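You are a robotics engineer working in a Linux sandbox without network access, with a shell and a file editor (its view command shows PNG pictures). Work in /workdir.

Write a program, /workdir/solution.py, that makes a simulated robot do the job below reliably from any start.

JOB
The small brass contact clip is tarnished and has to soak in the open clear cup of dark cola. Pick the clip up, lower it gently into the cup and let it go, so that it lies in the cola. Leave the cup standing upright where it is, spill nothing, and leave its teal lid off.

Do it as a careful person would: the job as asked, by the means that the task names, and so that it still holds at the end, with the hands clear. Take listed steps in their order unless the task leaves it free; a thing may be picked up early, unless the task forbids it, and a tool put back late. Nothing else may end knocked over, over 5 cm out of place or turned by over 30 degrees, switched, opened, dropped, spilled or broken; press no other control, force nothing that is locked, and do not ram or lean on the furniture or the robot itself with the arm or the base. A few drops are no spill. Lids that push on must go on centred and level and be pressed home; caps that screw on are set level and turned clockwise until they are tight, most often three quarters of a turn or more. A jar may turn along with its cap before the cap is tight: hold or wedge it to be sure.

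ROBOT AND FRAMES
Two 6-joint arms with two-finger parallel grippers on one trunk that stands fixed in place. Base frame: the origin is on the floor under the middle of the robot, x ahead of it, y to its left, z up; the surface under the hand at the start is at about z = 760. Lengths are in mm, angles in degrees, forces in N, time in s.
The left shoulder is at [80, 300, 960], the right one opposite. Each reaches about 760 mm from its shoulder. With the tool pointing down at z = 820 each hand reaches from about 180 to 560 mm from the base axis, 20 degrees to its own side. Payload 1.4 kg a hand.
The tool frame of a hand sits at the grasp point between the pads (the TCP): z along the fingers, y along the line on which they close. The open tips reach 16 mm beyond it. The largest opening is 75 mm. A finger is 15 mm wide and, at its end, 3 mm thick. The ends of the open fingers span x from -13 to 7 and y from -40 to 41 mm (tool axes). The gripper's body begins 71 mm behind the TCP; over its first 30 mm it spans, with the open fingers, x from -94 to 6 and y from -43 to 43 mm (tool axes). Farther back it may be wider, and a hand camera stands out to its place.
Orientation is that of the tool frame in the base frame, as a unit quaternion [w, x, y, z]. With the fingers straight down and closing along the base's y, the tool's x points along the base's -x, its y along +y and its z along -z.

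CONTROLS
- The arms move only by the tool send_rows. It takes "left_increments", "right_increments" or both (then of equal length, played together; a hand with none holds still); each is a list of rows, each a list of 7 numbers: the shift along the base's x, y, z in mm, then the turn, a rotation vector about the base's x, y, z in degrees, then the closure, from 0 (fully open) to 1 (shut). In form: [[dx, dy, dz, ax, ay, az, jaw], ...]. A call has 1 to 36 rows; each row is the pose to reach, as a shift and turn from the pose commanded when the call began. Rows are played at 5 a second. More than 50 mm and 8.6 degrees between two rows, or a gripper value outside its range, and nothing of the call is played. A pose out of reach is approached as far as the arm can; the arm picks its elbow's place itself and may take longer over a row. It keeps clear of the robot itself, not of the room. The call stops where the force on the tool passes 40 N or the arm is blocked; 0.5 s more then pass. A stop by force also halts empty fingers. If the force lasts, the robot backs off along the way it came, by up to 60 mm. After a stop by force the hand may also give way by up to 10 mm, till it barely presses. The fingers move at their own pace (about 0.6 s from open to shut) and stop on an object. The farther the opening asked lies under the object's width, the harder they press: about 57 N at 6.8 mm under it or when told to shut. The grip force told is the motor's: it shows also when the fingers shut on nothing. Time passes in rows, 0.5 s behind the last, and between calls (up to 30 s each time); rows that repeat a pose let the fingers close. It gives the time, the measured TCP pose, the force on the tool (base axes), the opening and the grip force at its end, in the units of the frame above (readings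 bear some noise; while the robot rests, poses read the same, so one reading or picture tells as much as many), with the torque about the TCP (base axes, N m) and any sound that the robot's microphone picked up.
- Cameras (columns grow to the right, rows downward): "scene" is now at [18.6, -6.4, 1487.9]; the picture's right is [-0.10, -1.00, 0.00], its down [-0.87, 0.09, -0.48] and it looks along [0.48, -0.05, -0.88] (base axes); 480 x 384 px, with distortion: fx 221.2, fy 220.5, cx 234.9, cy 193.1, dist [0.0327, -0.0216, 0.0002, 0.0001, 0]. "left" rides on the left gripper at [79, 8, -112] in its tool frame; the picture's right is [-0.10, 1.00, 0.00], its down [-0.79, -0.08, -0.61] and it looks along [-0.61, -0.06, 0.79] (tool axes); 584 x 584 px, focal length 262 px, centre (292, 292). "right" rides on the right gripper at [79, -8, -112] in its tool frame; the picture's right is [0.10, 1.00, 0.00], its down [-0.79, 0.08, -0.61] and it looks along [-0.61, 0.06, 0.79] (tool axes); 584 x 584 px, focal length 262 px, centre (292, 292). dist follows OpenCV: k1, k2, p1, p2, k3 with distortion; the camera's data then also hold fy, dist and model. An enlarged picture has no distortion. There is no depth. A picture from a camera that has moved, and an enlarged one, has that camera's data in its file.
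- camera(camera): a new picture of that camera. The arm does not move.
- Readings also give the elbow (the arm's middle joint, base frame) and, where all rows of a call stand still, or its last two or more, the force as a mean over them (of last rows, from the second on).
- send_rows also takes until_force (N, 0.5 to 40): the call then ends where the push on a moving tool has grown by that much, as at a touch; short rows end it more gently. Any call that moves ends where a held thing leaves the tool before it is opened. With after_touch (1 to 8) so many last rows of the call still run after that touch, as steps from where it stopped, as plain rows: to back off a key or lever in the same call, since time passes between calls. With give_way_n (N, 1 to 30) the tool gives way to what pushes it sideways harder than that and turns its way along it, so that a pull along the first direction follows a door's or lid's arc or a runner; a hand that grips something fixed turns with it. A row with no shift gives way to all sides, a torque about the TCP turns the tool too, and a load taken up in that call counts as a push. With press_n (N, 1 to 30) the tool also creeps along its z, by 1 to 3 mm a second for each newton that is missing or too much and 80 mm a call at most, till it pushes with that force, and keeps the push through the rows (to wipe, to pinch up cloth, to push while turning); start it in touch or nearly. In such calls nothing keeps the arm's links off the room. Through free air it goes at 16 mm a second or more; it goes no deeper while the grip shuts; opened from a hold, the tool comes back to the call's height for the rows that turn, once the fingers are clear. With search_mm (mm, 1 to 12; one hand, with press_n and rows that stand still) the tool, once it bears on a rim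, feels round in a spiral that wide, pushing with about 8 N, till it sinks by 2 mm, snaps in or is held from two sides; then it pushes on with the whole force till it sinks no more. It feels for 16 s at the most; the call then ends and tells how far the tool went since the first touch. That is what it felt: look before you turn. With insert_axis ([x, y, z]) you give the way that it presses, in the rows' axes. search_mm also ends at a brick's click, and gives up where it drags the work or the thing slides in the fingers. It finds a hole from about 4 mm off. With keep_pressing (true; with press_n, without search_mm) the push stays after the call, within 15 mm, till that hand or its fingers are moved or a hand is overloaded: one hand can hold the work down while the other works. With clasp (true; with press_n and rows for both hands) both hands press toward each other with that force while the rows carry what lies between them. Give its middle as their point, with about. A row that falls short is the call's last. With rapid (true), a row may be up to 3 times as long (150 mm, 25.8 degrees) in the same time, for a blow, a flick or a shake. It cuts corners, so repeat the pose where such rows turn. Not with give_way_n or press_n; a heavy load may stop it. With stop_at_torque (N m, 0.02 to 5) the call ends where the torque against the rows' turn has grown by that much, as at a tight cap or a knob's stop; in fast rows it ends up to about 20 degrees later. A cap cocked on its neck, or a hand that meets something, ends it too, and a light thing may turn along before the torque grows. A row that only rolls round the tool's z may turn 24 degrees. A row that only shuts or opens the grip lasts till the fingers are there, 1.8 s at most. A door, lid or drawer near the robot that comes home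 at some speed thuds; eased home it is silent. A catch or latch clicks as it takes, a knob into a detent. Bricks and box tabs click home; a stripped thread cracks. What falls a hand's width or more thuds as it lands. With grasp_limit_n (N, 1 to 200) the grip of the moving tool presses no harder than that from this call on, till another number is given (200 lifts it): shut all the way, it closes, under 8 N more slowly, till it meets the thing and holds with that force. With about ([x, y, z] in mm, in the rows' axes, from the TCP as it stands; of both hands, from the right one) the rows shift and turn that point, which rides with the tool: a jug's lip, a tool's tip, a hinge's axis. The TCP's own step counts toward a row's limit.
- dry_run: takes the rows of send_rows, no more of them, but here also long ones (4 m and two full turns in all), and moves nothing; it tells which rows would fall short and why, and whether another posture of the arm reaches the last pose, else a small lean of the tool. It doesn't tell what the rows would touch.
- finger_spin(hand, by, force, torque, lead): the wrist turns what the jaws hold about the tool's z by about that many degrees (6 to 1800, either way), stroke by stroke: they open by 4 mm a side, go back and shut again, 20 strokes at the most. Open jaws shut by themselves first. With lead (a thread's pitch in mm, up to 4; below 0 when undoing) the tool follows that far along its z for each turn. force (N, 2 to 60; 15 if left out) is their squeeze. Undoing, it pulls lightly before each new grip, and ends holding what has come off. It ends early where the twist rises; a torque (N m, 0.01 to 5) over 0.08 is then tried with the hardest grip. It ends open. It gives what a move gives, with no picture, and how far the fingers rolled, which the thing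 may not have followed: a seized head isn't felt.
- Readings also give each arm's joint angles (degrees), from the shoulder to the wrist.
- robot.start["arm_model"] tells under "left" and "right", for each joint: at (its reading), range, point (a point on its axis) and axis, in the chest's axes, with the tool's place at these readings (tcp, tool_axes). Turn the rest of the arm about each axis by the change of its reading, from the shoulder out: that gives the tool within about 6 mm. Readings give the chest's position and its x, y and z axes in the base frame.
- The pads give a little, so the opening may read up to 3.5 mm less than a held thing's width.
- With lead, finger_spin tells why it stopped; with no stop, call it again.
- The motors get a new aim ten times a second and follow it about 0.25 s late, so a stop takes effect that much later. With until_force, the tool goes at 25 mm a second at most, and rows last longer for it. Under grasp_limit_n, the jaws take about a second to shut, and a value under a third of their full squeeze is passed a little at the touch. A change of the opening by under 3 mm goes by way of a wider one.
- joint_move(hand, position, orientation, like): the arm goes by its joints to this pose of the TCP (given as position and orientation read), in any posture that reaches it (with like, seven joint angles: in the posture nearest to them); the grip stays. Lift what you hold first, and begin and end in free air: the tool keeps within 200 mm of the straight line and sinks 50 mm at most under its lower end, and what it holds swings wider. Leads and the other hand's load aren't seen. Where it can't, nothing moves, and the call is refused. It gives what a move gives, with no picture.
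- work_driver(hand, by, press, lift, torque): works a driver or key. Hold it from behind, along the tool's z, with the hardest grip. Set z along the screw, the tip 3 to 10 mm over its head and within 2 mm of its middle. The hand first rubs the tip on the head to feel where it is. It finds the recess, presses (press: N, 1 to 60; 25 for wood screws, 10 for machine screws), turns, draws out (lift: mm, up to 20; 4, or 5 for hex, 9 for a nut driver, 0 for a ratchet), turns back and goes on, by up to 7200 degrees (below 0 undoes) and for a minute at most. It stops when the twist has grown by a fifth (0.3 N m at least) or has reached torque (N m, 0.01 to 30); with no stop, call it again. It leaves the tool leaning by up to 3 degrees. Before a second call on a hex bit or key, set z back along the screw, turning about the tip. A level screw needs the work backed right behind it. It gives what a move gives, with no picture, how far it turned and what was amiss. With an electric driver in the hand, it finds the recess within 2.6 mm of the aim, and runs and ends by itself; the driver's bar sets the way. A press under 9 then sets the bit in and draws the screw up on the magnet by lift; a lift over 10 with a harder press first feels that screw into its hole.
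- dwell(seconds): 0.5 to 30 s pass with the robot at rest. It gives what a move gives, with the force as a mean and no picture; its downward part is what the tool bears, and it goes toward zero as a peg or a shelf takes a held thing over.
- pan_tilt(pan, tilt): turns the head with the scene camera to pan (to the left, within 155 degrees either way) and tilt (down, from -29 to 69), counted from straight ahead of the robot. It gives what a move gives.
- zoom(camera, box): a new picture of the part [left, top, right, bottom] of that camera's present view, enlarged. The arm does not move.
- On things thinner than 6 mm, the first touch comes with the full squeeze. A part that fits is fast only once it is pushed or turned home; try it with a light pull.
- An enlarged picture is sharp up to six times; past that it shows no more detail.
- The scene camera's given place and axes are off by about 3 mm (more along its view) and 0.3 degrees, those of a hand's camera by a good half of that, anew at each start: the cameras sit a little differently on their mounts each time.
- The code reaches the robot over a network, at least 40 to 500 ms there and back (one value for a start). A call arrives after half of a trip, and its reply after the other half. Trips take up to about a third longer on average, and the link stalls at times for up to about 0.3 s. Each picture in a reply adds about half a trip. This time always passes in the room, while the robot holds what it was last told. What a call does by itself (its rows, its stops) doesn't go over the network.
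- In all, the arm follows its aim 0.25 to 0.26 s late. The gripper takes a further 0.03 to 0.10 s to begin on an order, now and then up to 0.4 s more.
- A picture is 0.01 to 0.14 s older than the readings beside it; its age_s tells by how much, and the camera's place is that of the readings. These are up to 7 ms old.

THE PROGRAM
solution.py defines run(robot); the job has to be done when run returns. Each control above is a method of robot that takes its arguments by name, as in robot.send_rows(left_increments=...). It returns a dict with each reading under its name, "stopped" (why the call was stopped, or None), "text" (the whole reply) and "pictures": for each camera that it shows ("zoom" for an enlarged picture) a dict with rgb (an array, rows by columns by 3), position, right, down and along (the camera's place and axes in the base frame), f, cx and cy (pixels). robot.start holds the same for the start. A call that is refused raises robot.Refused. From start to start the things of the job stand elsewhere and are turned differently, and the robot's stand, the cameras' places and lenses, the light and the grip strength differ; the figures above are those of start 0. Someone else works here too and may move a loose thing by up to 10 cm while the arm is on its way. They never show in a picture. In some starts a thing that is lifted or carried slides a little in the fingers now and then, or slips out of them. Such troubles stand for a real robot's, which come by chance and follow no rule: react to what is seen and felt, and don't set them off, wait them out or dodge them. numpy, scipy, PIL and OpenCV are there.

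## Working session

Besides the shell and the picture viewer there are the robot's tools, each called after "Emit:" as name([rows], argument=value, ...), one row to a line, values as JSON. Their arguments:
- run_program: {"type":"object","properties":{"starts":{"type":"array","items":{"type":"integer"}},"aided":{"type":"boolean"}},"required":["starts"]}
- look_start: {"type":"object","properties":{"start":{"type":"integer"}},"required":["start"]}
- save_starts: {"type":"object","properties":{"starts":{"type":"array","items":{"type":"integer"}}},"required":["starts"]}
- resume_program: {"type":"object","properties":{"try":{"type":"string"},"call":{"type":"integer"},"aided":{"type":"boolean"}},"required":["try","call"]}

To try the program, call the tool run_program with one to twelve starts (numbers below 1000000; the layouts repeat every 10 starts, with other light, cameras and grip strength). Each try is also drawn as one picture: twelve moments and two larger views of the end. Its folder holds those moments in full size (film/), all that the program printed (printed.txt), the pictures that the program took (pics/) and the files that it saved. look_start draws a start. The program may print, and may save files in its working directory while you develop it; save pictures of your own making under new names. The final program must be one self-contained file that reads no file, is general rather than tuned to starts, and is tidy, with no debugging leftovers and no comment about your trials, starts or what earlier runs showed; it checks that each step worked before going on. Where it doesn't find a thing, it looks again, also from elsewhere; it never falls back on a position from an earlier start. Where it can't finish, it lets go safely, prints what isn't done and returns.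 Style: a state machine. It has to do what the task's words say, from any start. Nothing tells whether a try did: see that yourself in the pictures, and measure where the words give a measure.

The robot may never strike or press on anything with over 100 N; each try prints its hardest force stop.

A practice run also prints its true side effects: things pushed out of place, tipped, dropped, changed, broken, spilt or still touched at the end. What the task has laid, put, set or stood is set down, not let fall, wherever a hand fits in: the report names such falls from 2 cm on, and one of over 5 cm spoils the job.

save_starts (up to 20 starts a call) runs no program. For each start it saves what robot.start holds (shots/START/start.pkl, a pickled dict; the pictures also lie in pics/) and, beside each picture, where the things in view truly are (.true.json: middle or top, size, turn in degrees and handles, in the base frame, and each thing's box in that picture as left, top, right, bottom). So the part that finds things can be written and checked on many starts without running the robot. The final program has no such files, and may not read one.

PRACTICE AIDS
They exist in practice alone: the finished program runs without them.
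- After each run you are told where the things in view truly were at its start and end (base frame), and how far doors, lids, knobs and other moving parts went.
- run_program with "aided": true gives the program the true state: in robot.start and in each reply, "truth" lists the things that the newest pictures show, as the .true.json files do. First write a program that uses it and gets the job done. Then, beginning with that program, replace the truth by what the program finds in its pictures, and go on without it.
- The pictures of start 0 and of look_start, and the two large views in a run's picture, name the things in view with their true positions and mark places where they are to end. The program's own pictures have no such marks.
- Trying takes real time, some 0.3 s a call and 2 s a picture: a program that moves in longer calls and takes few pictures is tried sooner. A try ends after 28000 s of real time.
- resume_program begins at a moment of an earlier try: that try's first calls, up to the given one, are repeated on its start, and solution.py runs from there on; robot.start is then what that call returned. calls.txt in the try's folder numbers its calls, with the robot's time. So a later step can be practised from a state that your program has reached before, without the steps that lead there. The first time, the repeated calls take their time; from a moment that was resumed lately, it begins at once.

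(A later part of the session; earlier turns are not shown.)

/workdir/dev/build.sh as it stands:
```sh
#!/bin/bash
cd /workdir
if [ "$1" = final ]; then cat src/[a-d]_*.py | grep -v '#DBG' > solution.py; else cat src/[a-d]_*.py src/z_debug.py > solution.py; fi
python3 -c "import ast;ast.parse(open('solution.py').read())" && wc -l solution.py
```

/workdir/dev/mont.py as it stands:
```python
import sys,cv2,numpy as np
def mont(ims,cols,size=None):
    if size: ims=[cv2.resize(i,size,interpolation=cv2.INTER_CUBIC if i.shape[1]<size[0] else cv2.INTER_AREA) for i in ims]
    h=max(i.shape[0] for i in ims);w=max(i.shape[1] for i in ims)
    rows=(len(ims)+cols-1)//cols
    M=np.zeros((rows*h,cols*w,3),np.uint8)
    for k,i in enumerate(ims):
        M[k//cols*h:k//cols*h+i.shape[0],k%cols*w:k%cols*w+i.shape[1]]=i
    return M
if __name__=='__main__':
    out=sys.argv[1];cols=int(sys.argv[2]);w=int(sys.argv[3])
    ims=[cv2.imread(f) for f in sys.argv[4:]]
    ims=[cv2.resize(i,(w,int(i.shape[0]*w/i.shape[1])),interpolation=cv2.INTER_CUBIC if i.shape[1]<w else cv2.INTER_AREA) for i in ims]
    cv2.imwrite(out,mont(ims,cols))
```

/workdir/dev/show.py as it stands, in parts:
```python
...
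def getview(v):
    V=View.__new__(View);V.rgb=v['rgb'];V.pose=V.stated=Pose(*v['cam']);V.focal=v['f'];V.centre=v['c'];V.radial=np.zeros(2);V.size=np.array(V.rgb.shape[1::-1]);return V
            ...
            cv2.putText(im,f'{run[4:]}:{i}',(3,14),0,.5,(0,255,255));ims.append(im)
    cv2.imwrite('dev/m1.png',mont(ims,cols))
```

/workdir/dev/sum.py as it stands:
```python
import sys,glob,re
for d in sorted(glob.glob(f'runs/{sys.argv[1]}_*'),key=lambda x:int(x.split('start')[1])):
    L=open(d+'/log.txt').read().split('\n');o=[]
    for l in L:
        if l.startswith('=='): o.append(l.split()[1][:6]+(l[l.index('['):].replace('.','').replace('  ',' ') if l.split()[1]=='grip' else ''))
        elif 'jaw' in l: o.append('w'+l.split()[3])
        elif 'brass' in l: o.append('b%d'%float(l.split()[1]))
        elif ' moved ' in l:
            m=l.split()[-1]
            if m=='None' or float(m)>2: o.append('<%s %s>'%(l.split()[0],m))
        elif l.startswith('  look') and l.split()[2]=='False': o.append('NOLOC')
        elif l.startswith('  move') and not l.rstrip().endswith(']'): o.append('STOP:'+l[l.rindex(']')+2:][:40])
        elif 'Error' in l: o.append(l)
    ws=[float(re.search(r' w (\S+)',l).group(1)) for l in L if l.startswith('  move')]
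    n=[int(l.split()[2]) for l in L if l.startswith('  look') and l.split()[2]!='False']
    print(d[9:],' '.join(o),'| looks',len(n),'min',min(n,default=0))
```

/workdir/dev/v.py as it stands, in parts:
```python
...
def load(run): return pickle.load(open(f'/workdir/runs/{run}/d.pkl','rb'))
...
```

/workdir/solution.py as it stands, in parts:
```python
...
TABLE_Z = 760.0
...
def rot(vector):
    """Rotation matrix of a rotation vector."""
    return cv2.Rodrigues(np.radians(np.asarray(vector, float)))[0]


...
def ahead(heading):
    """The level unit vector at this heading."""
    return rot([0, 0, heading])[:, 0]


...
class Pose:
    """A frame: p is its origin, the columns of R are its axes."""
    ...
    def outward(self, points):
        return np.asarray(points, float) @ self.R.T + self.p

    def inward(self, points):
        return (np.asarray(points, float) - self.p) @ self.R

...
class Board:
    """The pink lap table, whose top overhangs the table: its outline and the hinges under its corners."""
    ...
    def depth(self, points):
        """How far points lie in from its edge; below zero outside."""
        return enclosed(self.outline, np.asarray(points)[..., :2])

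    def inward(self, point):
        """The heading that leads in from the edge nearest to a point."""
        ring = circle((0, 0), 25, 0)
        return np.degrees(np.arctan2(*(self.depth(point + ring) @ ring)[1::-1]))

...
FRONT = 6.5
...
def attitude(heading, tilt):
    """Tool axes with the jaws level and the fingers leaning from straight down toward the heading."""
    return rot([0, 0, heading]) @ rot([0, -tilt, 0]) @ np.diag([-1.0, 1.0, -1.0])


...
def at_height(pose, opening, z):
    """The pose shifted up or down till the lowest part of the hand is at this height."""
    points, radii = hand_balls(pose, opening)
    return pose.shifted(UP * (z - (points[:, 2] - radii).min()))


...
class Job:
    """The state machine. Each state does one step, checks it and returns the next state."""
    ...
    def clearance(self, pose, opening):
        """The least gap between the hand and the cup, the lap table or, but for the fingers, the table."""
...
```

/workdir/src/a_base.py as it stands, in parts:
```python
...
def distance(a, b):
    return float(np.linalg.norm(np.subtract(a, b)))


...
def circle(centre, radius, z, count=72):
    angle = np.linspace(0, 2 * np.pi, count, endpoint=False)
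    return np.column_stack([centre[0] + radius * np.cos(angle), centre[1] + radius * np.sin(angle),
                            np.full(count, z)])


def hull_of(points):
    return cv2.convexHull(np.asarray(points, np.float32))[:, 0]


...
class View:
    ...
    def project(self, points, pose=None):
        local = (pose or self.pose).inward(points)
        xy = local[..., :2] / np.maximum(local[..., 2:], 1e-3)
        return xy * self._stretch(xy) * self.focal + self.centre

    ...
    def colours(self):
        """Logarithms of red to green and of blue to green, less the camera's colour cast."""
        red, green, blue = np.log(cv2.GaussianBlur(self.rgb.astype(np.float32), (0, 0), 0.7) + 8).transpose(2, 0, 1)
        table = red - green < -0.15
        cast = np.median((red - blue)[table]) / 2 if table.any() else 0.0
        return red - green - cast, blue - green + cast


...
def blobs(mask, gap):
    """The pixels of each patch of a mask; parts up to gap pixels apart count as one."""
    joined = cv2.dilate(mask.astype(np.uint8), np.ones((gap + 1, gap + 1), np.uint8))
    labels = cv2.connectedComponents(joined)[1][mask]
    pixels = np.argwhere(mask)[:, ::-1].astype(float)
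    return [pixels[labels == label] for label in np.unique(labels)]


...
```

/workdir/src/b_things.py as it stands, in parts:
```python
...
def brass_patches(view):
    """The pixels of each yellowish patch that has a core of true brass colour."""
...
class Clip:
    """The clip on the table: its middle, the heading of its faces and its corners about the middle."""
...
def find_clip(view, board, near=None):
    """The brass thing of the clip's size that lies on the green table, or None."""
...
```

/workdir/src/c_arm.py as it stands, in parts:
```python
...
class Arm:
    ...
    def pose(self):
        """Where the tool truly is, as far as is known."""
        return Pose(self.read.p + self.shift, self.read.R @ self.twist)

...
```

Emit:
run_program(starts=[310,311,315,317])

```text
start 310: the program ran to its end; ended at 67 s after 53 calls; force stops 0; side effects: none; picture: runs/020_start310/film.png
truly, at the start (base frame, mm): brass contact clip middle [599.0, 216.0, 765.0], turned 88.0 degrees; drinking cup middle [398.0, 121.0, 804.0], turned -64.0 degrees; triple socket middle [595.0, -177.0, 808.0], turned -17.0 degrees; socket lead middle [672.0, -286.0, 811.0]; cup lid middle [262.0, -78.0, 767.0], turned -45.0 degrees; socket lead middle [689.0, -255.0, 814.0]; switch module middle [705.0, -336.0, 811.0], turned -14.0 degrees; switch plate middle [730.0, -343.0, 803.0], turned -14.0 degrees; socket module middle [728.0, -198.0, 805.0], turned -40.0 degrees; twin socket module middle [743.0, -346.0, 812.0], turned -14.0 degrees; wire offcut middle [782.0, -250.0, 798.0]; insulating tape roll middle [722.0, 77.0, 821.0], turned -5.0 degrees; insulating tape roll middle [722.0, 77.0, 804.0], turned -45.0 degrees; lap table middle [778.0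, -141.0, 778.0], turned -45.0 degrees; nipper pliers middle [828.0, -249.0, 809.0], turned -33.0 degrees; silver-side wire tail middle [769.0, -70.0, 823.0]
truly, at the end (base frame, mm): drinking cup middle [398.0, 121.0, 804.0], turned -64.0 degrees; triple socket middle [595.0, -177.0, 808.0], turned -17.0 degrees; socket lead middle [672.0, -286.0, 811.0]; cup lid middle [262.0, -78.0, 767.0], turned -45.0 degrees; socket lead middle [689.0, -255.0, 814.0]; switch module middle [705.0, -336.0, 811.0], turned -14.0 degrees; jumper wire middle [717.0, -366.0, 824.0]; jumper wire middle [729.0, -350.0, 825.0]; switch plate middle [730.0, -343.0, 803.0], turned -14.0 degrees; socket module middle [728.0, -198.0, 805.0], turned -40.0 degrees; twin socket module middle [743.0, -346.0, 812.0], turned -14.0 degrees; wire offcut middle [782.0, -250.0, 798.0]; insulating tape roll middle [722.0, 77.0, 821.0], turned -5.0 degrees; insulating tape roll middle [722.0, 77.0, 804.0], turned -45.0 degrees; lap table middle [778.0, -141.0, 778.0], turned -45.0 degrees; nipper pliers middle [828.0, -249.0, 809.0], turned -33.0 degrees
MODE cup
Done: the clip was let go in the cola and the cup stands where it stood.

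start 311: the program ran to its end; ended at 128 s after 125 calls; force stops 0; side effects: none; picture: runs/020_start311/film.png
truly, at the start (base frame, mm): drinking cup middle [357.0, 37.0, 804.0], turned -94.0 degrees; triple socket middle [595.0, -177.0, 808.0], turned -17.0 degrees; socket lead middle [672.0, -286.0, 811.0]; cup lid middle [262.0, -78.0, 767.0], turned -45.0 degrees; socket lead middle [689.0, -255.0, 814.0]; switch module middle [705.0, -336.0, 811.0], turned -14.0 degrees; switch plate middle [730.0, -343.0, 803.0], turned -14.0 degrees; socket module middle [728.0, -198.0, 805.0], turned -40.0 degrees; twin socket module middle [743.0, -346.0, 812.0], turned -14.0 degrees; wire offcut middle [782.0, -250.0, 798.0]; insulating tape roll middle [722.0, 77.0, 821.0], turned -5.0 degrees; insulating tape roll middle [722.0, 77.0, 804.0], turned -45.0 degrees; lap table middle [778.0, -141.0, 778.0], turned -45.0 degrees; nipper pliers middle [828.0, -249.0, 809.0], turned -33.0 degrees; silver-side wire tail middle [769.0, -70.0, 823.0]
truly, at the end (base frame, mm): brass contact clip middle [356.0, 37.0, 769.0], turned -171.0 degrees; drinking cup middle [357.0, 37.0, 804.0], turned -94.0 degrees; triple socket middle [595.0, -177.0, 808.0], turned -17.0 degrees; socket lead middle [672.0, -286.0, 811.0]; cup lid middle [262.0, -78.0, 767.0], turned -45.0 degrees; socket lead middle [689.0, -255.0, 814.0]; switch module middle [705.0, -336.0, 811.0], turned -14.0 degrees; switch plate middle [730.0, -343.0, 803.0], turned -14.0 degrees; socket module middle [728.0, -198.0, 805.0], turned -40.0 degrees; twin socket module middle [743.0, -346.0, 812.0], turned -14.0 degrees; wire offcut middle [782.0, -250.0, 798.0]; insulating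 tape roll middle [722.0, 77.0, 821.0], turned -5.0 degrees; insulating tape roll middle [722.0, 77.0, 804.0], turned -45.0 degrees; lap table middle [778.0, -141.0, 778.0], turned -45.0 degrees; nipper pliers middle [828.0, -249.0, 809.0], turned -33.0 degrees; wire scrap middle [754.0, -513.0, 762.0]
MODE right
Done: the clip was let go in the cola and the cup stands where it stood.

start 315: the program ran to its end; ended at 63 s after 55 calls; force stops 0; side effects: none; picture: runs/020_start315/film.png
truly, at the start (base frame, mm): brass contact clip middle [606.0, 270.0, 765.0], turned -53.0 degrees; drinking cup middle [418.0, 142.0, 804.0], turned -103.0 degrees; triple socket middle [595.0, -177.0, 808.0], turned -17.0 degrees; cup lid middle [262.0, -78.0, 767.0], turned -45.0 degrees; socket lead middle [672.0, -286.0, 811.0]; socket lead middle [689.0, -255.0, 814.0]; switch module middle [705.0, -336.0, 811.0], turned -14.0 degrees; switch plate middle [730.0, -343.0, 803.0], turned -14.0 degrees; socket module middle [728.0, -198.0, 805.0], turned -40.0 degrees; twin socket module middle [743.0, -346.0, 812.0], turned -14.0 degrees; insulating tape roll middle [722.0, 77.0, 821.0], turned -5.0 degrees; wire offcut middle [782.0, -250.0, 798.0]; insulating tape roll middle [722.0, 77.0, 804.0], turned -45.0 degrees; lap table middle [778.0, -141.0, 778.0], turned -45.0 degrees; nipper pliers middle [828.0, -249.0, 809.0], turned -33.0 degrees; silver-side wire tail middle [769.0, -70.0, 823.0]
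truly, at the end (base frame, mm): brass contact clip middle [607.0, 269.0, 765.0], turned -52.0 degrees; drinking cup middle [418.0, 142.0, 804.0], turned -103.0 degrees; triple socket middle [595.0, -177.0, 808.0], turned -17.0 degrees; cup lid middle [262.0, -78.0, 767.0], turned -45.0 degrees; socket lead middle [672.0, -286.0, 811.0]; socket lead middle [689.0, -255.0, 814.0]; switch module middle [705.0, -336.0, 811.0], turned -14.0 degrees; switch plate middle [730.0, -343.0, 803.0], turned -14.0 degrees; socket module middle [728.0, -198.0, 805.0], turned -40.0 degrees; twin socket module middle [743.0, -346.0, 812.0], turned -14.0 degrees; wire offcut middle [782.0, -250.0, 798.0]; insulating tape roll middle [722.0, 77.0, 821.0], turned -5.0 degrees; insulating tape roll middle [722.0, 77.0, 804.0], turned -45.0 degrees; lap table middle [778.0, -141.0, 778.0], turned -45.0 degrees; nipper pliers middle [828.0, -249.0, 809.0], turned -33.0 degrees
MODE giveup
The step 'carry' keeps failing; next: give_up.
Not done: the clip has not been lowered into the cola.

start 317: the program crashed; ended at 287 s after 202 calls; force stops 0; side effects: none; picture: runs/020_start317/film.png
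truly, at the start (base frame, mm): drinking cup middle [359.0, 62.0, 804.0], turned 24.0 degrees; triple socket middle [595.0, -177.0, 808.0], turned -17.0 degrees; cup lid middle [262.0, -78.0, 767.0], turned -45.0 degrees; socket lead middle [672.0, -286.0, 811.0]; socket lead middle [689.0, -255.0, 814.0]; switch module middle [705.0, -336.0, 811.0], turned -14.0 degrees; switch plate middle [730.0, -343.0, 803.0], turned -14.0 degrees; socket module middle [728.0, -198.0, 805.0], turned -40.0 degrees; twin socket module middle [743.0, -346.0, 812.0], turned -14.0 degrees; wire offcut middle [782.0, -250.0, 798.0]; insulating tape roll middle [722.0, 77.0, 821.0], turned -5.0 degrees; insulating tape roll middle [722.0, 77.0, 804.0], turned -45.0 degrees; lap table middle [778.0, -141.0, 778.0], turned -45.0 degrees; nipper pliers middle [828.0, -249.0, 809.0], turned -33.0 degrees; silver-side wire tail middle [769.0, -70.0, 823.0]
truly, at the end (base frame, mm): brass contact clip middle [645.0, 139.0, 765.0], turned 102.0 degrees; drinking cup middle [359.0, 62.0, 804.0], turned 24.0 degrees; triple socket middle [595.0, -177.0, 808.0], turned -17.0 degrees; cup lid middle [262.0, -78.0, 767.0], turned -45.0 degrees; socket lead middle [672.0, -286.0, 811.0]; socket lead middle [689.0, -255.0, 814.0]; switch module middle [705.0, -336.0, 811.0], turned -14.0 degrees; switch plate middle [730.0, -343.0, 803.0], turned -14.0 degrees; socket module middle [728.0, -198.0, 805.0], turned -40.0 degrees; twin socket module middle [743.0, -346.0, 812.0], turned -14.0 degrees; wire offcut middle [782.0, -250.0, 798.0]; folding leg middle [702.0, -65.0, 773.0], turned to 0.0 degrees (shut 0.0, open 100.0); insulating tape roll middle [722.0, 77.0, 821.0], turned -5.0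 degrees; insulating tape roll middle [722.0, 77.0, 804.0], turned -45.0 degrees; lap table middle [778.0, -141.0, 778.0], turned -45.0 degrees; nipper pliers middle [828.0, -249.0, 809.0], turned -33.0 degrees
truly, parts that move: folding leg turns from 0 (shut) to 100 (open) degrees: 0 at the start, 0 to 0 on the way, 0 at the end
MODE right2
Not done: the clip has not been lowered into the cola.
Traceback (most recent call last):
  File "solution.py", line 1238, in run
    job = Job(robot); job.run(setup(job))
                              ~~~~~^^^^^
  File "solution.py", line 1273, in setup
    try: state = state()
                 ~~~~~^^
TypeError: 'NoneType' object is not callable
```

```bash
cd /workdir && python3 dev/sum.py 020 | cut -c1-600; cut -c1-150 runs/020_start317/log.txt | head -90
```

```text
start310 survey choose approa close_ stradd grip[ 2 20] w11.4 b142 carry NOLOC <cup None> carry lower releas w16.0 b0 withdr check | looks 13 min 73
start311 survey choose approa close_ stradd grip[-12 20] w13.7 b169 w27.5 choose approa close_ stradd <clip 6.2> close_ <clip 5.4> <clip 2.8> <clip 3.3> stradd grip[110 35] w16.7 b140 carry lower releas w21.3 b0 withdr check | looks 24 min 24
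start315 survey choose approa close_ stradd grip[38 20] w10.9 b158 carry carry carry give_u w28.0 | looks 9 min 46
start317 survey choose approa close_ search choose approa rake w75.2 <clip 4.1> NOLOC <clip 6.8> NOLOC search choose approa rake w75.2 <clip 15.3> <clip 2.4> approa rake w75.2 <clip 2.8> <clip 4.3> NOLOC <clip 107.4> approa rake w75.2 search choose approa rake give_u TypeError: 'NoneType' object is not callable | looks 24 min 25
mount left [0.5 1.2 0.4] 100.0
mount right [2.4 0.9 0.5] 96.2
== survey None
    spot cup True [364.8  64.9]
    spot clip (array([552., 157.]), 296)
MODE right2
== choose_arm None
== approach None
  move t 12.7 tip [553.3 157.6 884.8] err [-0.4 -0.4 -2.7] 0.3 w 28.3 F [-8.3  3.1 -2.1] 
  look 0 99 shift [ 6.   7.3 -3.8] [-4.6  0.5 -0.1] tip [558.  165.3 878.2]
    clip [550.6 156.7] 116 fit 0.4 moved 1.5
== close_in [26. 20.]
  move t 16.2 tip [551.8 157.3 817.3] err [-0.1 -0.3  3.7] 0.3 w 28.3 F [ 5.6 -1.2  0.5] 
  look 1 93 shift [ 7.4  7.3 -5.4] [-4.7  0.7 -0.2] tip [552.7 156.9 819.2]
    clip [551.  156.8] 116 fit 0.8 moved 0.4
  move t 19.1 tip [552.2 157.4 782.3] err [ 0.3  1.2 -1.1] 0.2 w 28.3 F [-1.5 -0.4  1.6] 
  look 2 92 shift [ 7.2  4.6 -4.2] [-4.5  0.7 -0. ] tip [552.  155.9 782.3]
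== search [26. 20.]
  move t 22.7 tip [552.  155.9 884.8] err [0.1 0.3 1.3] 0.4 w 28.3 F [-1.   0.3 -3.3] 
  look 3 95 shift [ 6.4  4.9 -6.5] [-4.8  0.7 -0.1] tip [550.8 156.2 884. ]
  move t 26.8 tip [398.8 299.4 882.7] err [2.  1.5 0.7] 0.3 w 28.3 F [ 4.3 -0.4  0.4] 
    spot cup True [364.8  64.9]
    spot clip None
  move t 34.2 tip [555.4 152.3 887.2] err [-2.1 -0.4 -4.7] 0.8 w 28.3 F [-4.1  0.9  0.2] 
  look 4 69 shift [  8.7   3.5 -11.6] [-0.9  5.4 -3.3] tip [553.6 150.7 876.2]
  move t 37.1 tip [555.4 152.3 810. ] err [ 1.9 -1.9  2.8] 0.3 w 28.3 F [ 0.8 -0.5  1.8] 
  look 5 86 shift [  9.    3.7 -13.5] [-0.7  5.  -3.2] tip [557.2 150.4 810.4]
== choose_arm [26. 20.]
== approach [26. 20.]
== rake None
    rakeplan (9, array([504.3,  76.8]), -22) depth 14.9
  move t 46.6 tip [557.2 150.4 887.3] err [ 0.2 -0.4 -1.9] 0.3 w 28.3 F [-0.2  0.2 -2.6] 
  jaw 75.0 -> 75.2 G 0.1 
  move t 54.0 tip [634.3 169.7 920.1] err [-0.7  0.4  0.6] 0.3 w 75.2 F [-1.  -0.5  2.7] 
  look 6 39 shift [ 20.3  -6.1 -15.2] [-4.  -0.8 -4.5] tip [645.9 161.8 917.8]
  move t 62.9 tip [634.3 169.7 822. ] err [-0.4  0.3 -0.8] 0.4 w 75.2 F [-4.1 -0.1  2.8] 
  look 7 28 shift [ 22.   -7.9 -13.7] [-3.6 -0.8 -5. ] tip [635.7 168.5 822.8]
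    clip [627.7 140.8] 284 fit 1.8 moved 4.1
  move t 70.9 tip [634.3 169.7 800. ] err [ 0.4 -0.3 -0.9] 0.5 w 75.2 F [-4.2 -1.3  2.7] 
  look 8 False shift [ 22.   -7.9 -13.7] [-3.6 -0.8 -5. ] tip [634.4 170.  798.4]
    clip [623.2 145.9] 204 fit 1.1 moved 6.8
  move t 79.2 tip [655.6 138.1 797. ] err [ 0.5 -0.4  2.7] 0.7 w 75.2 F [-0.1  1.5  0.2] 
  look 9 False shift [ 22.   -7.9 -13.7] [-3.6 -0.8 -5. ] tip [655.4 138.2 798.9]
  move t 84.4 tip [633.5 121.3 797. ] err [3.9 1.7 2.4] 0.6 w 75.2 F [ 2.7  0.1 -1.9] 
  move t 86.4 tip [616.6 109.1 797. ] err [0.2 0.  2.7] 0.6 w 75.2 F [ 1.9  0.7 -1.2] 
  move t 88.5 tip [599.1  97.2 797. ] err [4.6 2.8 1.9] 1.0 w 75.1 F [ 4.4  2.3 -1.4] 
  move t 90.6 tip [581.   85.9 797. ] err [-1.5 -4.5  1. ] 0.6 w 75.1 F [ 3.8  0.3 -1.6] 
  move t 92.7 tip [562.2  75.2 797. ] err [3.4 2.9 0.7] 0.7 w 75.1 F [ 4.   0.7 -1.2] 
  move t 94.8 tip [542.5  65.5 797. ] err [0.3 1.  0.2] 0.3 w 75.1 F [ 2.2  1.4 -0.5] 
  move t 96.9 tip [521.9  57.  797. ] err [ 2.8  0.1 -0. ] 0.7 w 75.1 F [ 2.5  0.7 -0.1] 
  move t 99.0 tip [528.   83.8 797. ] err [-11.6  -7.9  -0.4] 2.7 w 75.1 F [ 0.5 -1.4 -0.2] 
  look 10 41 shift [ 18.   -7.3 -12. ] [-3.6 -0.2 -5.2] tip [512.1  77.2 798.2]
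== search None
  move t 107.9 tip [512.1  77.2 920. ] err [-3.6  3.  -7.9] 0.9 w 75.2 F [ 0.  -0.8 -2.6] 
  look 11 48 shift [ 18.6  -8.1 -12.4] [-4.1 -0.  -5.5] tip [508.7  80.1 911.1]
  move t 113.2 tip [398.8 299.4 882.9] err [ 4.3 -0.6  2.3] 0.7 w 75.2 F [4.7 0.2 0.7] 
    spot cup True [364.8  64.9]
    spot clip None
  move t 120.7 tip [540.8 138.  887.2] err [-4.   0.4 -6.2] 1.2 w 75.2 F [-4.1  1.7 -0.4] 
  look 12 89 shift [  7.4   5.  -12.1] [-0.4  5.4 -3. ] tip [524.4 151.4 880.6]
  move t 129.1 tip [540.8 138.  810. ] err [ 4.  -1.5  3.8] 0.8 w 75.2 F [0.2 0.5 2.3] 
  look 13 90 shift [  9.4   4.8 -13.7] [-0.8  5.1 -2.9] tip [546.5 136.3 811.8]
== choose_arm None
== approach None
== rake None
    rakeplan (4, array([660.3, 169. ]), 21) depth 28.8
  move t 138.4 tip [546.5 136.3 887.6] err [-2.7  0.8 -1. ] 0.3 w 75.2 F [-0.4 -0.4 -3.3] 
  jaw 75.0 -> 75.2 G 0.0 
  move t 145.2 tip [600.7 136.2 920.1] err [ 0.8  0.7 -0.8] 0.6 w 75.2 F [-0.8 -0.2  1.1] 
  look 14 43 shift [ 17.1   1.3 -21.7] [ 5.4  1.4 -3.4] tip [608.1 133.2 909.3]
  move t 154.0 tip [600.7 136.2 822. ] err [-0.3 -0.8  0.8] 0.1 w 75.2 F [ 0.4 -0.1  2.5] 
  look 15 32 shift [ 18.9   3.6 -20.7] [ 5.   1.9 -2.9] tip [602.3 137.8 823.5]
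    clip [628.7 148.7] 180 fit 1.8 moved 15.3
  move t 162.6 tip [600.7 136.2 800. ] err [-1.7  0.1 -0.6] 0.0 w 75.2 F [-2.1  1.1  2.7] 
  look 16 25 shift [ 19.5   3.6 -19.6] [ 4.7  2.1 -3. ] tip [599.2 137.  799.9]
    clip [631.1 148.3] 216 fit 1.5 moved 2.4
== approach None
== rake None
    rakeplan (8, array([680.5, 256.7]), -30) depth 15.7
  move t 166.7 tip [599.2 137.  920.1] err [ 0.6 -3.3  3. ] 0.5 w 75.2 F [ 0.4 -0.1 -2.5] 
  jaw 75.0 -> 75.2 G 0.1 
  move t 170.3 tip [604.8 139.7 920.1] err [ 1.1  1.5 -1.3] 0.2 w 75.2 F [-2.5  0.9  1.5] 
  look 17 36 shift [ 17.2   3.3 -21.6] [ 4.8  2.  -3. ] tip [603.8 140.7 917. ]
  move t 178.9 tip [604.8 139.7 822. ] err [-0.4  2.2 -0.8] 0.8 w 75.2 F [-2.5  2.2  2.7] 
  look 18 33 shift [ 17.8   3.9 -20.5] [ 4.8  2.2 -2.6] tip [605.3 142.6 822.3]
    clip [628.3 148.6] 184 fit 1.7 moved 2.8
  move t 187.5 tip [604.8 139.7 800. ] err [-0.1 -0.5  0.1] 0.5 w 75.2 F [-1.6  0.3  2.8] 
  look 19 31 shift [ 18.3   4.2 -20.4] [ 4.7  2.5 -2.7] tip [605.4 139.4 800.3]
    clip [632.5 147.7] 224 fit 1.9 moved 4.3
  move t 196.0 tip [638.7 118.  797. ] err [0.1 0.2 2.8] 0.3 w 75.2 F [-3.6  1.9  2.3] 
```

```bash
cd /workdir && python3 - <<'EOF'
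import sys,pickle,cv2,numpy as np
sys.path.insert(0,'dev')
from show import *
D=pickle.load(open('runs/020_start317/views.pkl','rb'))
ims=[]
P=np.array([651,142,765.])
for i in (2,3,5,7,8,13,15,16):
    v=D['views'][i];V=getview(v);u=V.project(P);half=45;k=180/half;x0,y0=u-half
    im=cv2.warpAffine(v['rgb'][...,::-1].copy(),np.array([[k,0,-x0*k],[0,k,-y0*k]]),(360,360),flags=cv2.INTER_CUBIC)
    im=(255*(im/255.)**.6).astype(np.uint8)
    for p in V.project(circle(P,8,760,12)): cv2.circle(im,tuple(((p-[x0,y0])*k).round().astype(int)),1,(0,0,255),-1)
    cv2.putText(im,f'{i} cam z{V.pose.p[2]-760:.0f} d{distance(V.pose.p[:2],P[:2]):.0f}',(3,14),0,.5,(0,255,255));ims.append(im)
cv2.imwrite('dev/m1.png',mont(ims,4))
EOF
tail -32 runs/020_start317/log.txt | cut -c1-150 | head -24
```

```text
    rakeplan (3, array([655.9, 172.2]), 16) depth 21.0
  jaw 75.0 -> 75.2 G 0.1 
  move t 231.5 tip [614.8 148.6 920.1] err [1.9 0.5 2.1] 0.5 w 75.2 F [ 5.6 -0.2 -1.9] 
  look 22 33 shift [ 20.5   2.9 -24.2] [ 5.7  1.9 -3.3] tip [622.1 148.8 916.9]
  move t 240.2 tip [614.8 148.6 822. ] err [-0.8  1.  -0.4] 0.3 w 75.2 F [-1.8  1.   2.2] 
  look 23 33 shift [ 18.7   3.5 -20.2] [ 5.1  2.1 -2.7] tip [612.4 150.  825.5]
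== search None
  move t 249.2 tip [612.4 150.  920.2] err [-0.5  0.3 -0.4] 0.2 w 75.2 F [ 0.3  1.  -2.7] 
  look 24 39 shift [ 17.8   2.2 -22.5] [ 5.4  2.3 -2.3] tip [611.1 148.7 918.1]
  move t 263.0 tip [398.8 299.4 882.9] err [-0.6 -0.3 -1.1] 0.5 w 75.2 F [-4.  -0.5 -0.9] 
    spot cup True [364.8  64.9]
    spot clip None
  move t 270.4 tip [602.9 198.7 887.2] err [ 0.1  1.2 -0.8] 0.4 w 75.2 F [-4.7  0.6 -1. ] 
  look 25 63 shift [  8.   -0.7 -12.5] [-0.3  5.4 -2.8] tip [593.3 199.  895.3]
  move t 273.2 tip [602.9 198.7 810. ] err [-0.3 -0.9  2.4] 0.5 w 75.2 F [-0.8 -0.1  1.1] 
  look 26 95 shift [  7.9  -1.8 -13.5] [-0.1  5.  -3.3] tip [602.5 196.9 811.2]
== choose_arm None
== approach None
== rake None
    rakeplan None depth 36.7
== give_up None
  move t 282.1 tip [602.5 196.9 887.5] err [ 0.2  0.2 -0.7] 0.4 w 75.2 F [-0.4 -0.7 -2.1] 
  move t 286.4 tip [398.8 299.4 882.9] err [ 1.8 -1.5  3.7] 0.7 w 75.2 F [ 2.  -0.2 -0.4] 
Traceback (most recent call last):
```

View /workdir/dev/m1.png

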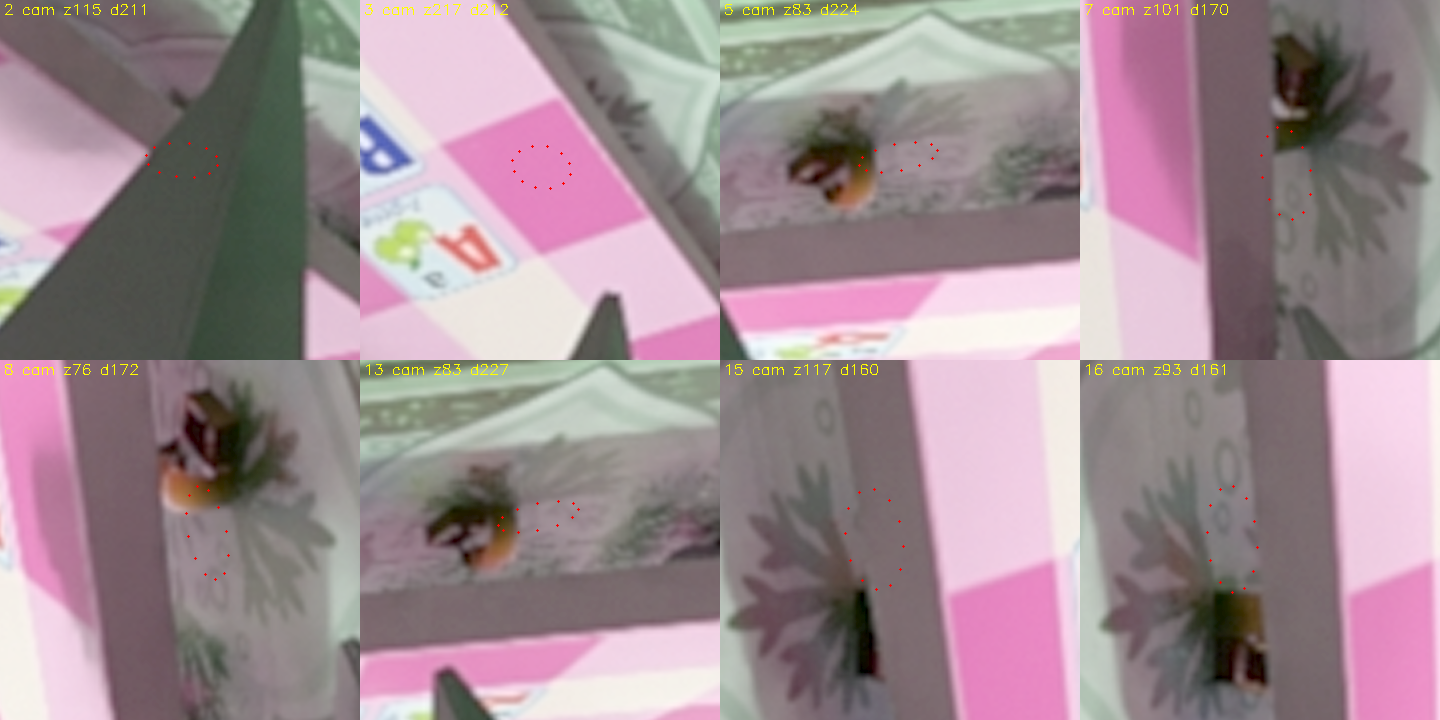

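```bash
cd /workdir && cat dev/mc.py; dev/build.sh final; cat > dev/reach.py <<'EOF'
import sys,pickle,numpy as np
exec(open('solution.py').read())
class R:
    Refused=Exception
R.start=pickle.load(open('shots/7/start.pkl','rb'))
J=Job(R);J.board=Board(pickle.load(open('runs/020_start317/views.pkl','rb'))['board']);J.cup=np.array([364.8,64.9])
print(J.board.hinges)
e=np.array([590,130,765.]);h=J.board.inward(e);e=e-J.board.depth(e)*ahead(h)
for skew in (0,7,12,17,22,27,35,45):
  o=[]
  for slope in (15,18,21,23,25,30):
    best=None
    for d in range(-10,70):
        ax=attitude(h+skew,90-slope)@rot([0,0,90]);p=at_height(Pose(e+d*ahead(h)-ax@(FRONT,-37.5,16),ax),75,TABLE_Z)
        if J.clearance(p,75)<0.5:break
        best=d
    o.append((best,round(p.outward((FRONT,-39.7,16))[2]-760,1).item()))
  print(skew,o)
EOF
python3 dev/reach.py
```

```text
import pickle,time,types,sys
from multiprocessing import Pool
exec(open('solution.py').read())
cv2.setNumThreads(1)
def one(s):
    st=pickle.load(open(f'shots/{s}/start.pkl','rb'))
    J=Job(types.SimpleNamespace(start=st))
    D=pickle.load(open(f'dev/d{s}.pkl','rb'))
    J.board=find_board([View(d['pic']) for d in D if d['tag'] in('scene','tile')])
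    J.cup=np.array(D[0]['truth']['drinking cup']['centre'][:2])
    J.clip=find_clip([View(d['pic']) for d in D if d['tag']=='zclip'][0],J.board)
    p0=J.clip.place.copy();rng=np.random.default_rng(s);out=[];n=0;tm=0
    while n<int(sys.argv[1]):
        p=p0+rng.uniform(50,100)*ahead(rng.uniform(0,360));yaw=rng.uniform(0,360)
        if J.board.depth(p)<-165 or distance(p[:2],J.cup)<48: continue
        if (np.linalg.norm(p[:2]-J.board.hinges,axis=1)<42).any() and J.board.depth(p)>10: continue
        n+=1;J.clip.place=p;J.clip.yaw=yaw;J.clip.corners=Clip._laid((0,0,0),yaw)
        t=time.time();c,g=J.plan_grasp(J.arm)
        tag='d%.0f c%.0f'%(J.board.depth(p),distance(p[:2],J.cup))
        if g is None:
            r=J.plan_rake() if J.board.depth(p)>-25 else None
            out.append('%s %s'%(tag,'rake%d>%.0f'%(len(r[0]),J.board.depth(r[1])) if r else 'NONE %s'%p[:2].round()))
        elif c>12: out.append('%s cost%.0f %s'%(tag,c,np.round(g)))
        tm=max(tm,time.time()-t)
    return '%d (%.1fs): '%(s,tm)+'; '.join(out)
if __name__=='__main__':
    for r in Pool(2).map(one,range(10)): print(r)
1195 solution.py
[[ 461.10828  -64.57347]
 [ 903.7072  -497.4981 ]
 [1145.52    -250.28165]
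 [ 702.9211   182.643  ]]
0 [(67, 3.4), (65, -0.1), (58, -0.1), (53, -0.1), (49, -0.1), (41, -0.2)]
7 [(55, 3.4), (53, -0.1), (48, -0.1), (44, -0.1), (41, -0.1), (33, -0.2)]
12 [(46, 3.4), (44, -0.1), (40, -0.1), (37, -0.1), (34, -0.1), (28, -0.2)]
17 [(36, 3.4), (35, -0.1), (32, -0.1), (30, -0.1), (28, -0.1), (22, -0.2)]
22 [(-5, 3.4), (1, -0.1), (11, -0.1), (22, -0.1), (21, -0.1), (16, -0.2)]
27 [(None, 3.4), (None, -0.1), (None, -0.1), (None, -0.1), (1, -0.1), (9, -0.2)]
35 [(None, 3.4), (None, -0.1), (None, -0.1), (None, -0.1), (None, -0.1), (-7, -0.2)]
45 [(None, 3.4), (None, -0.1), (None, -0.1), (None, -0.1), (None, -0.1), (None, -0.2)]
```

```bash
cd /workdir && python3 - <<'EOF'
import sys,pickle,cv2,numpy as np
sys.path.insert(0,'dev')
from show import *
D=pickle.load(open('runs/020_start317/views.pkl','rb'))
B=Board(D['board'])
ims=[]
for i in (5,13,7,8,16,19,23,26):
    v=D['views'][i];V=getview(v);c=find_clip(V,B);P=np.array([642,152,765.]) if i<20 else np.array([653,142,765.])
    u=V.project(P);half=26;k=180/half;x0,y0=u-half
    im=cv2.warpAffine(v['rgb'][...,::-1].copy(),np.array([[k,0,-x0*k],[0,k,-y0*k]]),(360,360),flags=cv2.INTER_CUBIC)
    im=(255*(im/255.)**.6).astype(np.uint8)
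    for px in brass_patches(V):
        for p in px: cv2.circle(im,tuple(((p-[x0,y0])*k).round().astype(int)),1,(0,255,0),-1)
    if c: cv2.polylines(im,[((hull_of(V.project(c.corners+c.place))-[x0,y0])*k).round().astype(int)],True,(255,255,0))
    cv2.putText(im,f'{i} {c and (c.place[:2].round().tolist(),round(float(B.depth(c.place))))}',(3,14),0,.5,(0,255,255));ims.append(im)
cv2.imwrite('dev/m1.png',mont(ims,4));print(B.depth(np.array([653,142,765.])))
EOF
```

```text
35.549562772735044
```

View /workdir/dev/m1.png

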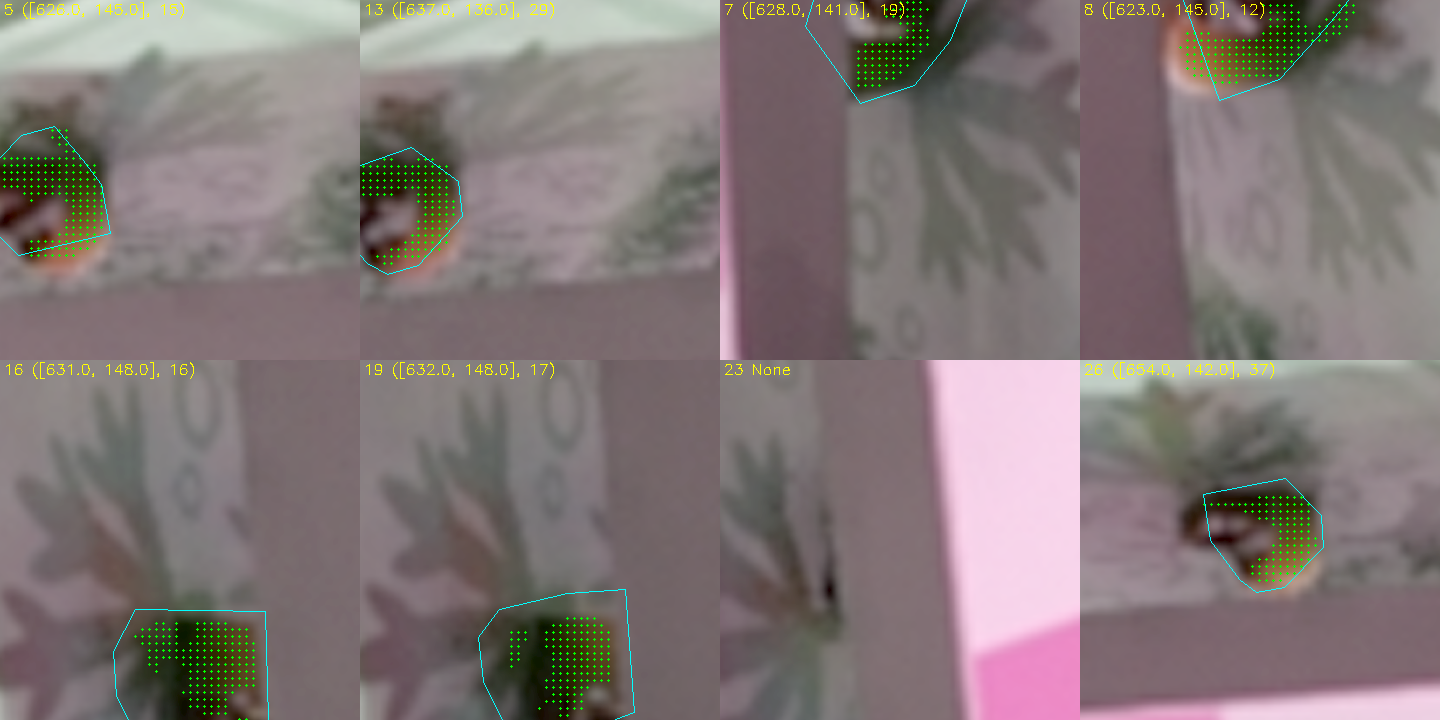

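```bash
cd /workdir && python3 - <<'EOF'
import sys,pickle,cv2,numpy as np,glob
sys.path.insert(0,'dev')
from show import *
for run in ['020_start317']+[d[5:] for d in sorted(glob.glob('runs/01[47]_*'))]:
    D=pickle.load(open(f'runs/{run}/views.pkl','rb'));B=Board(D['board'])
    for i,v in enumerate(D['views']):
        V=getview(v);c=find_clip(V,B)
        if not c or B.depth(c.place)<0 or V.pose.p[2]>900: continue
        red,blue=V.colours();u=V.project(c.place)
        px=min(brass_patches(V),key=lambda p:distance(p.mean(0),u));ix=tuple(px[:,::-1].astype(int).T)
        o=[]
        for th in (-.3,-.45,-.55,-.65):
            q=px[blue[ix]<th]
            if len(q)>5: k=Clip(V,q);o.append('%4.0f/%.1f'%(B.depth(k.place),k.misfit))
        m=np.zeros(red.shape,np.uint8);m[ix]=1
        q=max(blobs(m>0,1),key=len);k=Clip(V,q);o.append('| big %4.0f/%.1f'%(B.depth(k.place),k.misfit))
        s=c.place-V.pose.p
        print(run[4:],i,'sin %.2f'%(-s[2]/np.linalg.norm(s)),*o)
EOF
```

```text
start317 5 sin 0.36   15/0.7   28/1.1   28/1.3   19/1.7 | big   15/0.7
start317 7 sin 0.54   19/1.8   19/1.9   19/2.2   18/3.2 | big   19/1.8
start317 8 sin 0.44   12/0.8   12/0.9   11/1.2   23/1.9 | big   12/0.8
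start317 9 sin 0.51   18/1.2   18/1.3   19/1.5   28/2.3 | big   19/1.3
start317 13 sin 0.34   29/0.9   27/1.6   26/1.9   25/2.1 | big   29/0.9
start317 16 sin 0.52   16/1.5   27/2.3   17/2.5   30/3.0 | big   17/1.8
start317 19 sin 0.52   17/1.9   17/2.2   18/2.4   20/2.9 | big   28/2.4
start317 21 sin 0.42   32/2.1   34/2.7   34/2.9   34/3.0 | big   34/2.4
start317 26 sin 0.33   37/1.1   28/1.6   39/2.2   39/2.7 | big   37/1.1
start110 12 sin 0.52   11/1.0   11/1.5   12/2.1    7/2.6 | big    7/1.6
start110 16 sin 0.70   10/0.8    9/1.0    9/1.8    9/2.1 | big    3/2.7
start110 17 sin 0.61   11/0.6   10/0.8   10/1.0    9/1.6 | big   11/0.6
start110 18 sin 0.72    9/0.8    9/1.0    8/1.8    8/1.9 | big    9/0.8
start110 19 sin 0.72    9/0.8    9/1.0    8/1.2    8/1.9 | big    9/0.8
start114 17 sin 0.24   48/1.1   40/1.0   38/1.2   39/1.3 | big   40/0.8
start115 5 sin 0.47    2/0.7    3/0.8    3/0.8    3/0.7 | big    2/0.7
start117 17 sin 0.34   20/1.5   11/2.9   10/3.2   10/3.4 | big   11/2.9
start117 19 sin 0.54   20/1.1   14/2.6   12/3.3   12/3.5 | big   16/2.2
start117 20 sin 0.43   17/1.6    3/2.7   11/3.1   11/3.1 | big   13/2.5
start117 21 sin 0.50   25/0.6   25/0.8   24/1.0   23/1.9 | big   25/0.6
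start115 7 sin 0.46    9/1.2    9/1.0   10/1.0   10/0.9 | big    9/1.2
start210 3 sin 0.53    6/0.7    5/0.9    5/0.9    5/1.0 | big    6/0.7
start210 4 sin 0.44    6/0.8    5/1.0    5/1.1    3/1.4 | big    6/0.8
start210 5 sin 0.53    6/0.5    6/0.7    6/0.8    5/0.9 | big    6/0.5
start210 6 sin 0.53    5/0.6    5/0.6    5/0.8    5/0.8 | big    5/0.6
start210 19 sin 0.54    8/1.1    8/1.6    6/1.9    8/2.4 | big    8/1.2
start210 21 sin 0.68    9/0.7    8/0.8    8/1.2    7/1.7 | big    9/0.7
start210 23 sin 0.64    8/0.8    8/1.5    7/1.8    5/1.9 | big    8/1.2
start210 24 sin 0.58    7/0.9    6/1.4    6/1.5    6/1.7 | big    7/1.1
start210 25 sin 0.67    8/0.6    8/0.8    7/1.1    7/1.6 | big    8/0.6
start210 26 sin 0.67    8/0.6    8/0.8    7/1.0    7/1.6 | big    9/1.0
start210 27 sin 0.67    8/0.6    8/0.9    8/1.1    8/1.6 | big    9/0.9
start210 28 sin 0.59    3/0.8    2/1.0    2/1.3    1/1.5 | big    3/0.8
start210 30 sin 0.63    3/0.8    2/1.0    2/1.3    0/1.7 | big    3/0.8
start210 31 sin 0.55    3/0.8    2/1.0    2/1.2    1/1.5 | big    3/0.8
start210 32 sin 0.61    3/0.8    3/1.0   -5/1.0   -5/1.4 | big    3/0.8
start214 10 sin 0.46   13/1.0   12/0.9   12/0.9   12/0.6 | big   13/1.0
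start214 14 sin 0.53    4/1.6    4/1.9    4/2.0    4/2.1 | big    4/1.6
start214 16 sin 0.61    3/1.1    3/1.5    2/1.7    2/1.8 | big    2/1.4
start214 18 sin 0.64    2/1.4    2/1.5    2/1.7    2/1.9 | big    2/1.4
start214 19 sin 0.54    2/1.1    2/1.3    2/1.4    2/1.6 | big    2/1.1
start214 20 sin 0.63    3/1.0    3/1.4    3/1.6    3/1.6 | big    3/1.0
start214 21 sin 0.62    2/1.0    2/1.5    2/1.5    2/1.6 | big    2/1.0
start217 5 sin 0.39    9/0.9    8/0.9    8/1.1    8/1.2 | big    9/0.9
start217 7 sin 0.63    5/0.8    9/1.0    8/1.2    7/1.8 | big    5/0.8
start217 8 sin 0.52    9/0.9    1/0.9    0/1.1    7/1.4 | big    9/0.9
start217 9 sin 0.64    4/0.7    9/1.0    9/1.1    9/1.3 | big    9/0.9
start217 10 sin 0.63    5/0.7    9/1.0    9/1.0    9/1.5 | big   10/0.9
```

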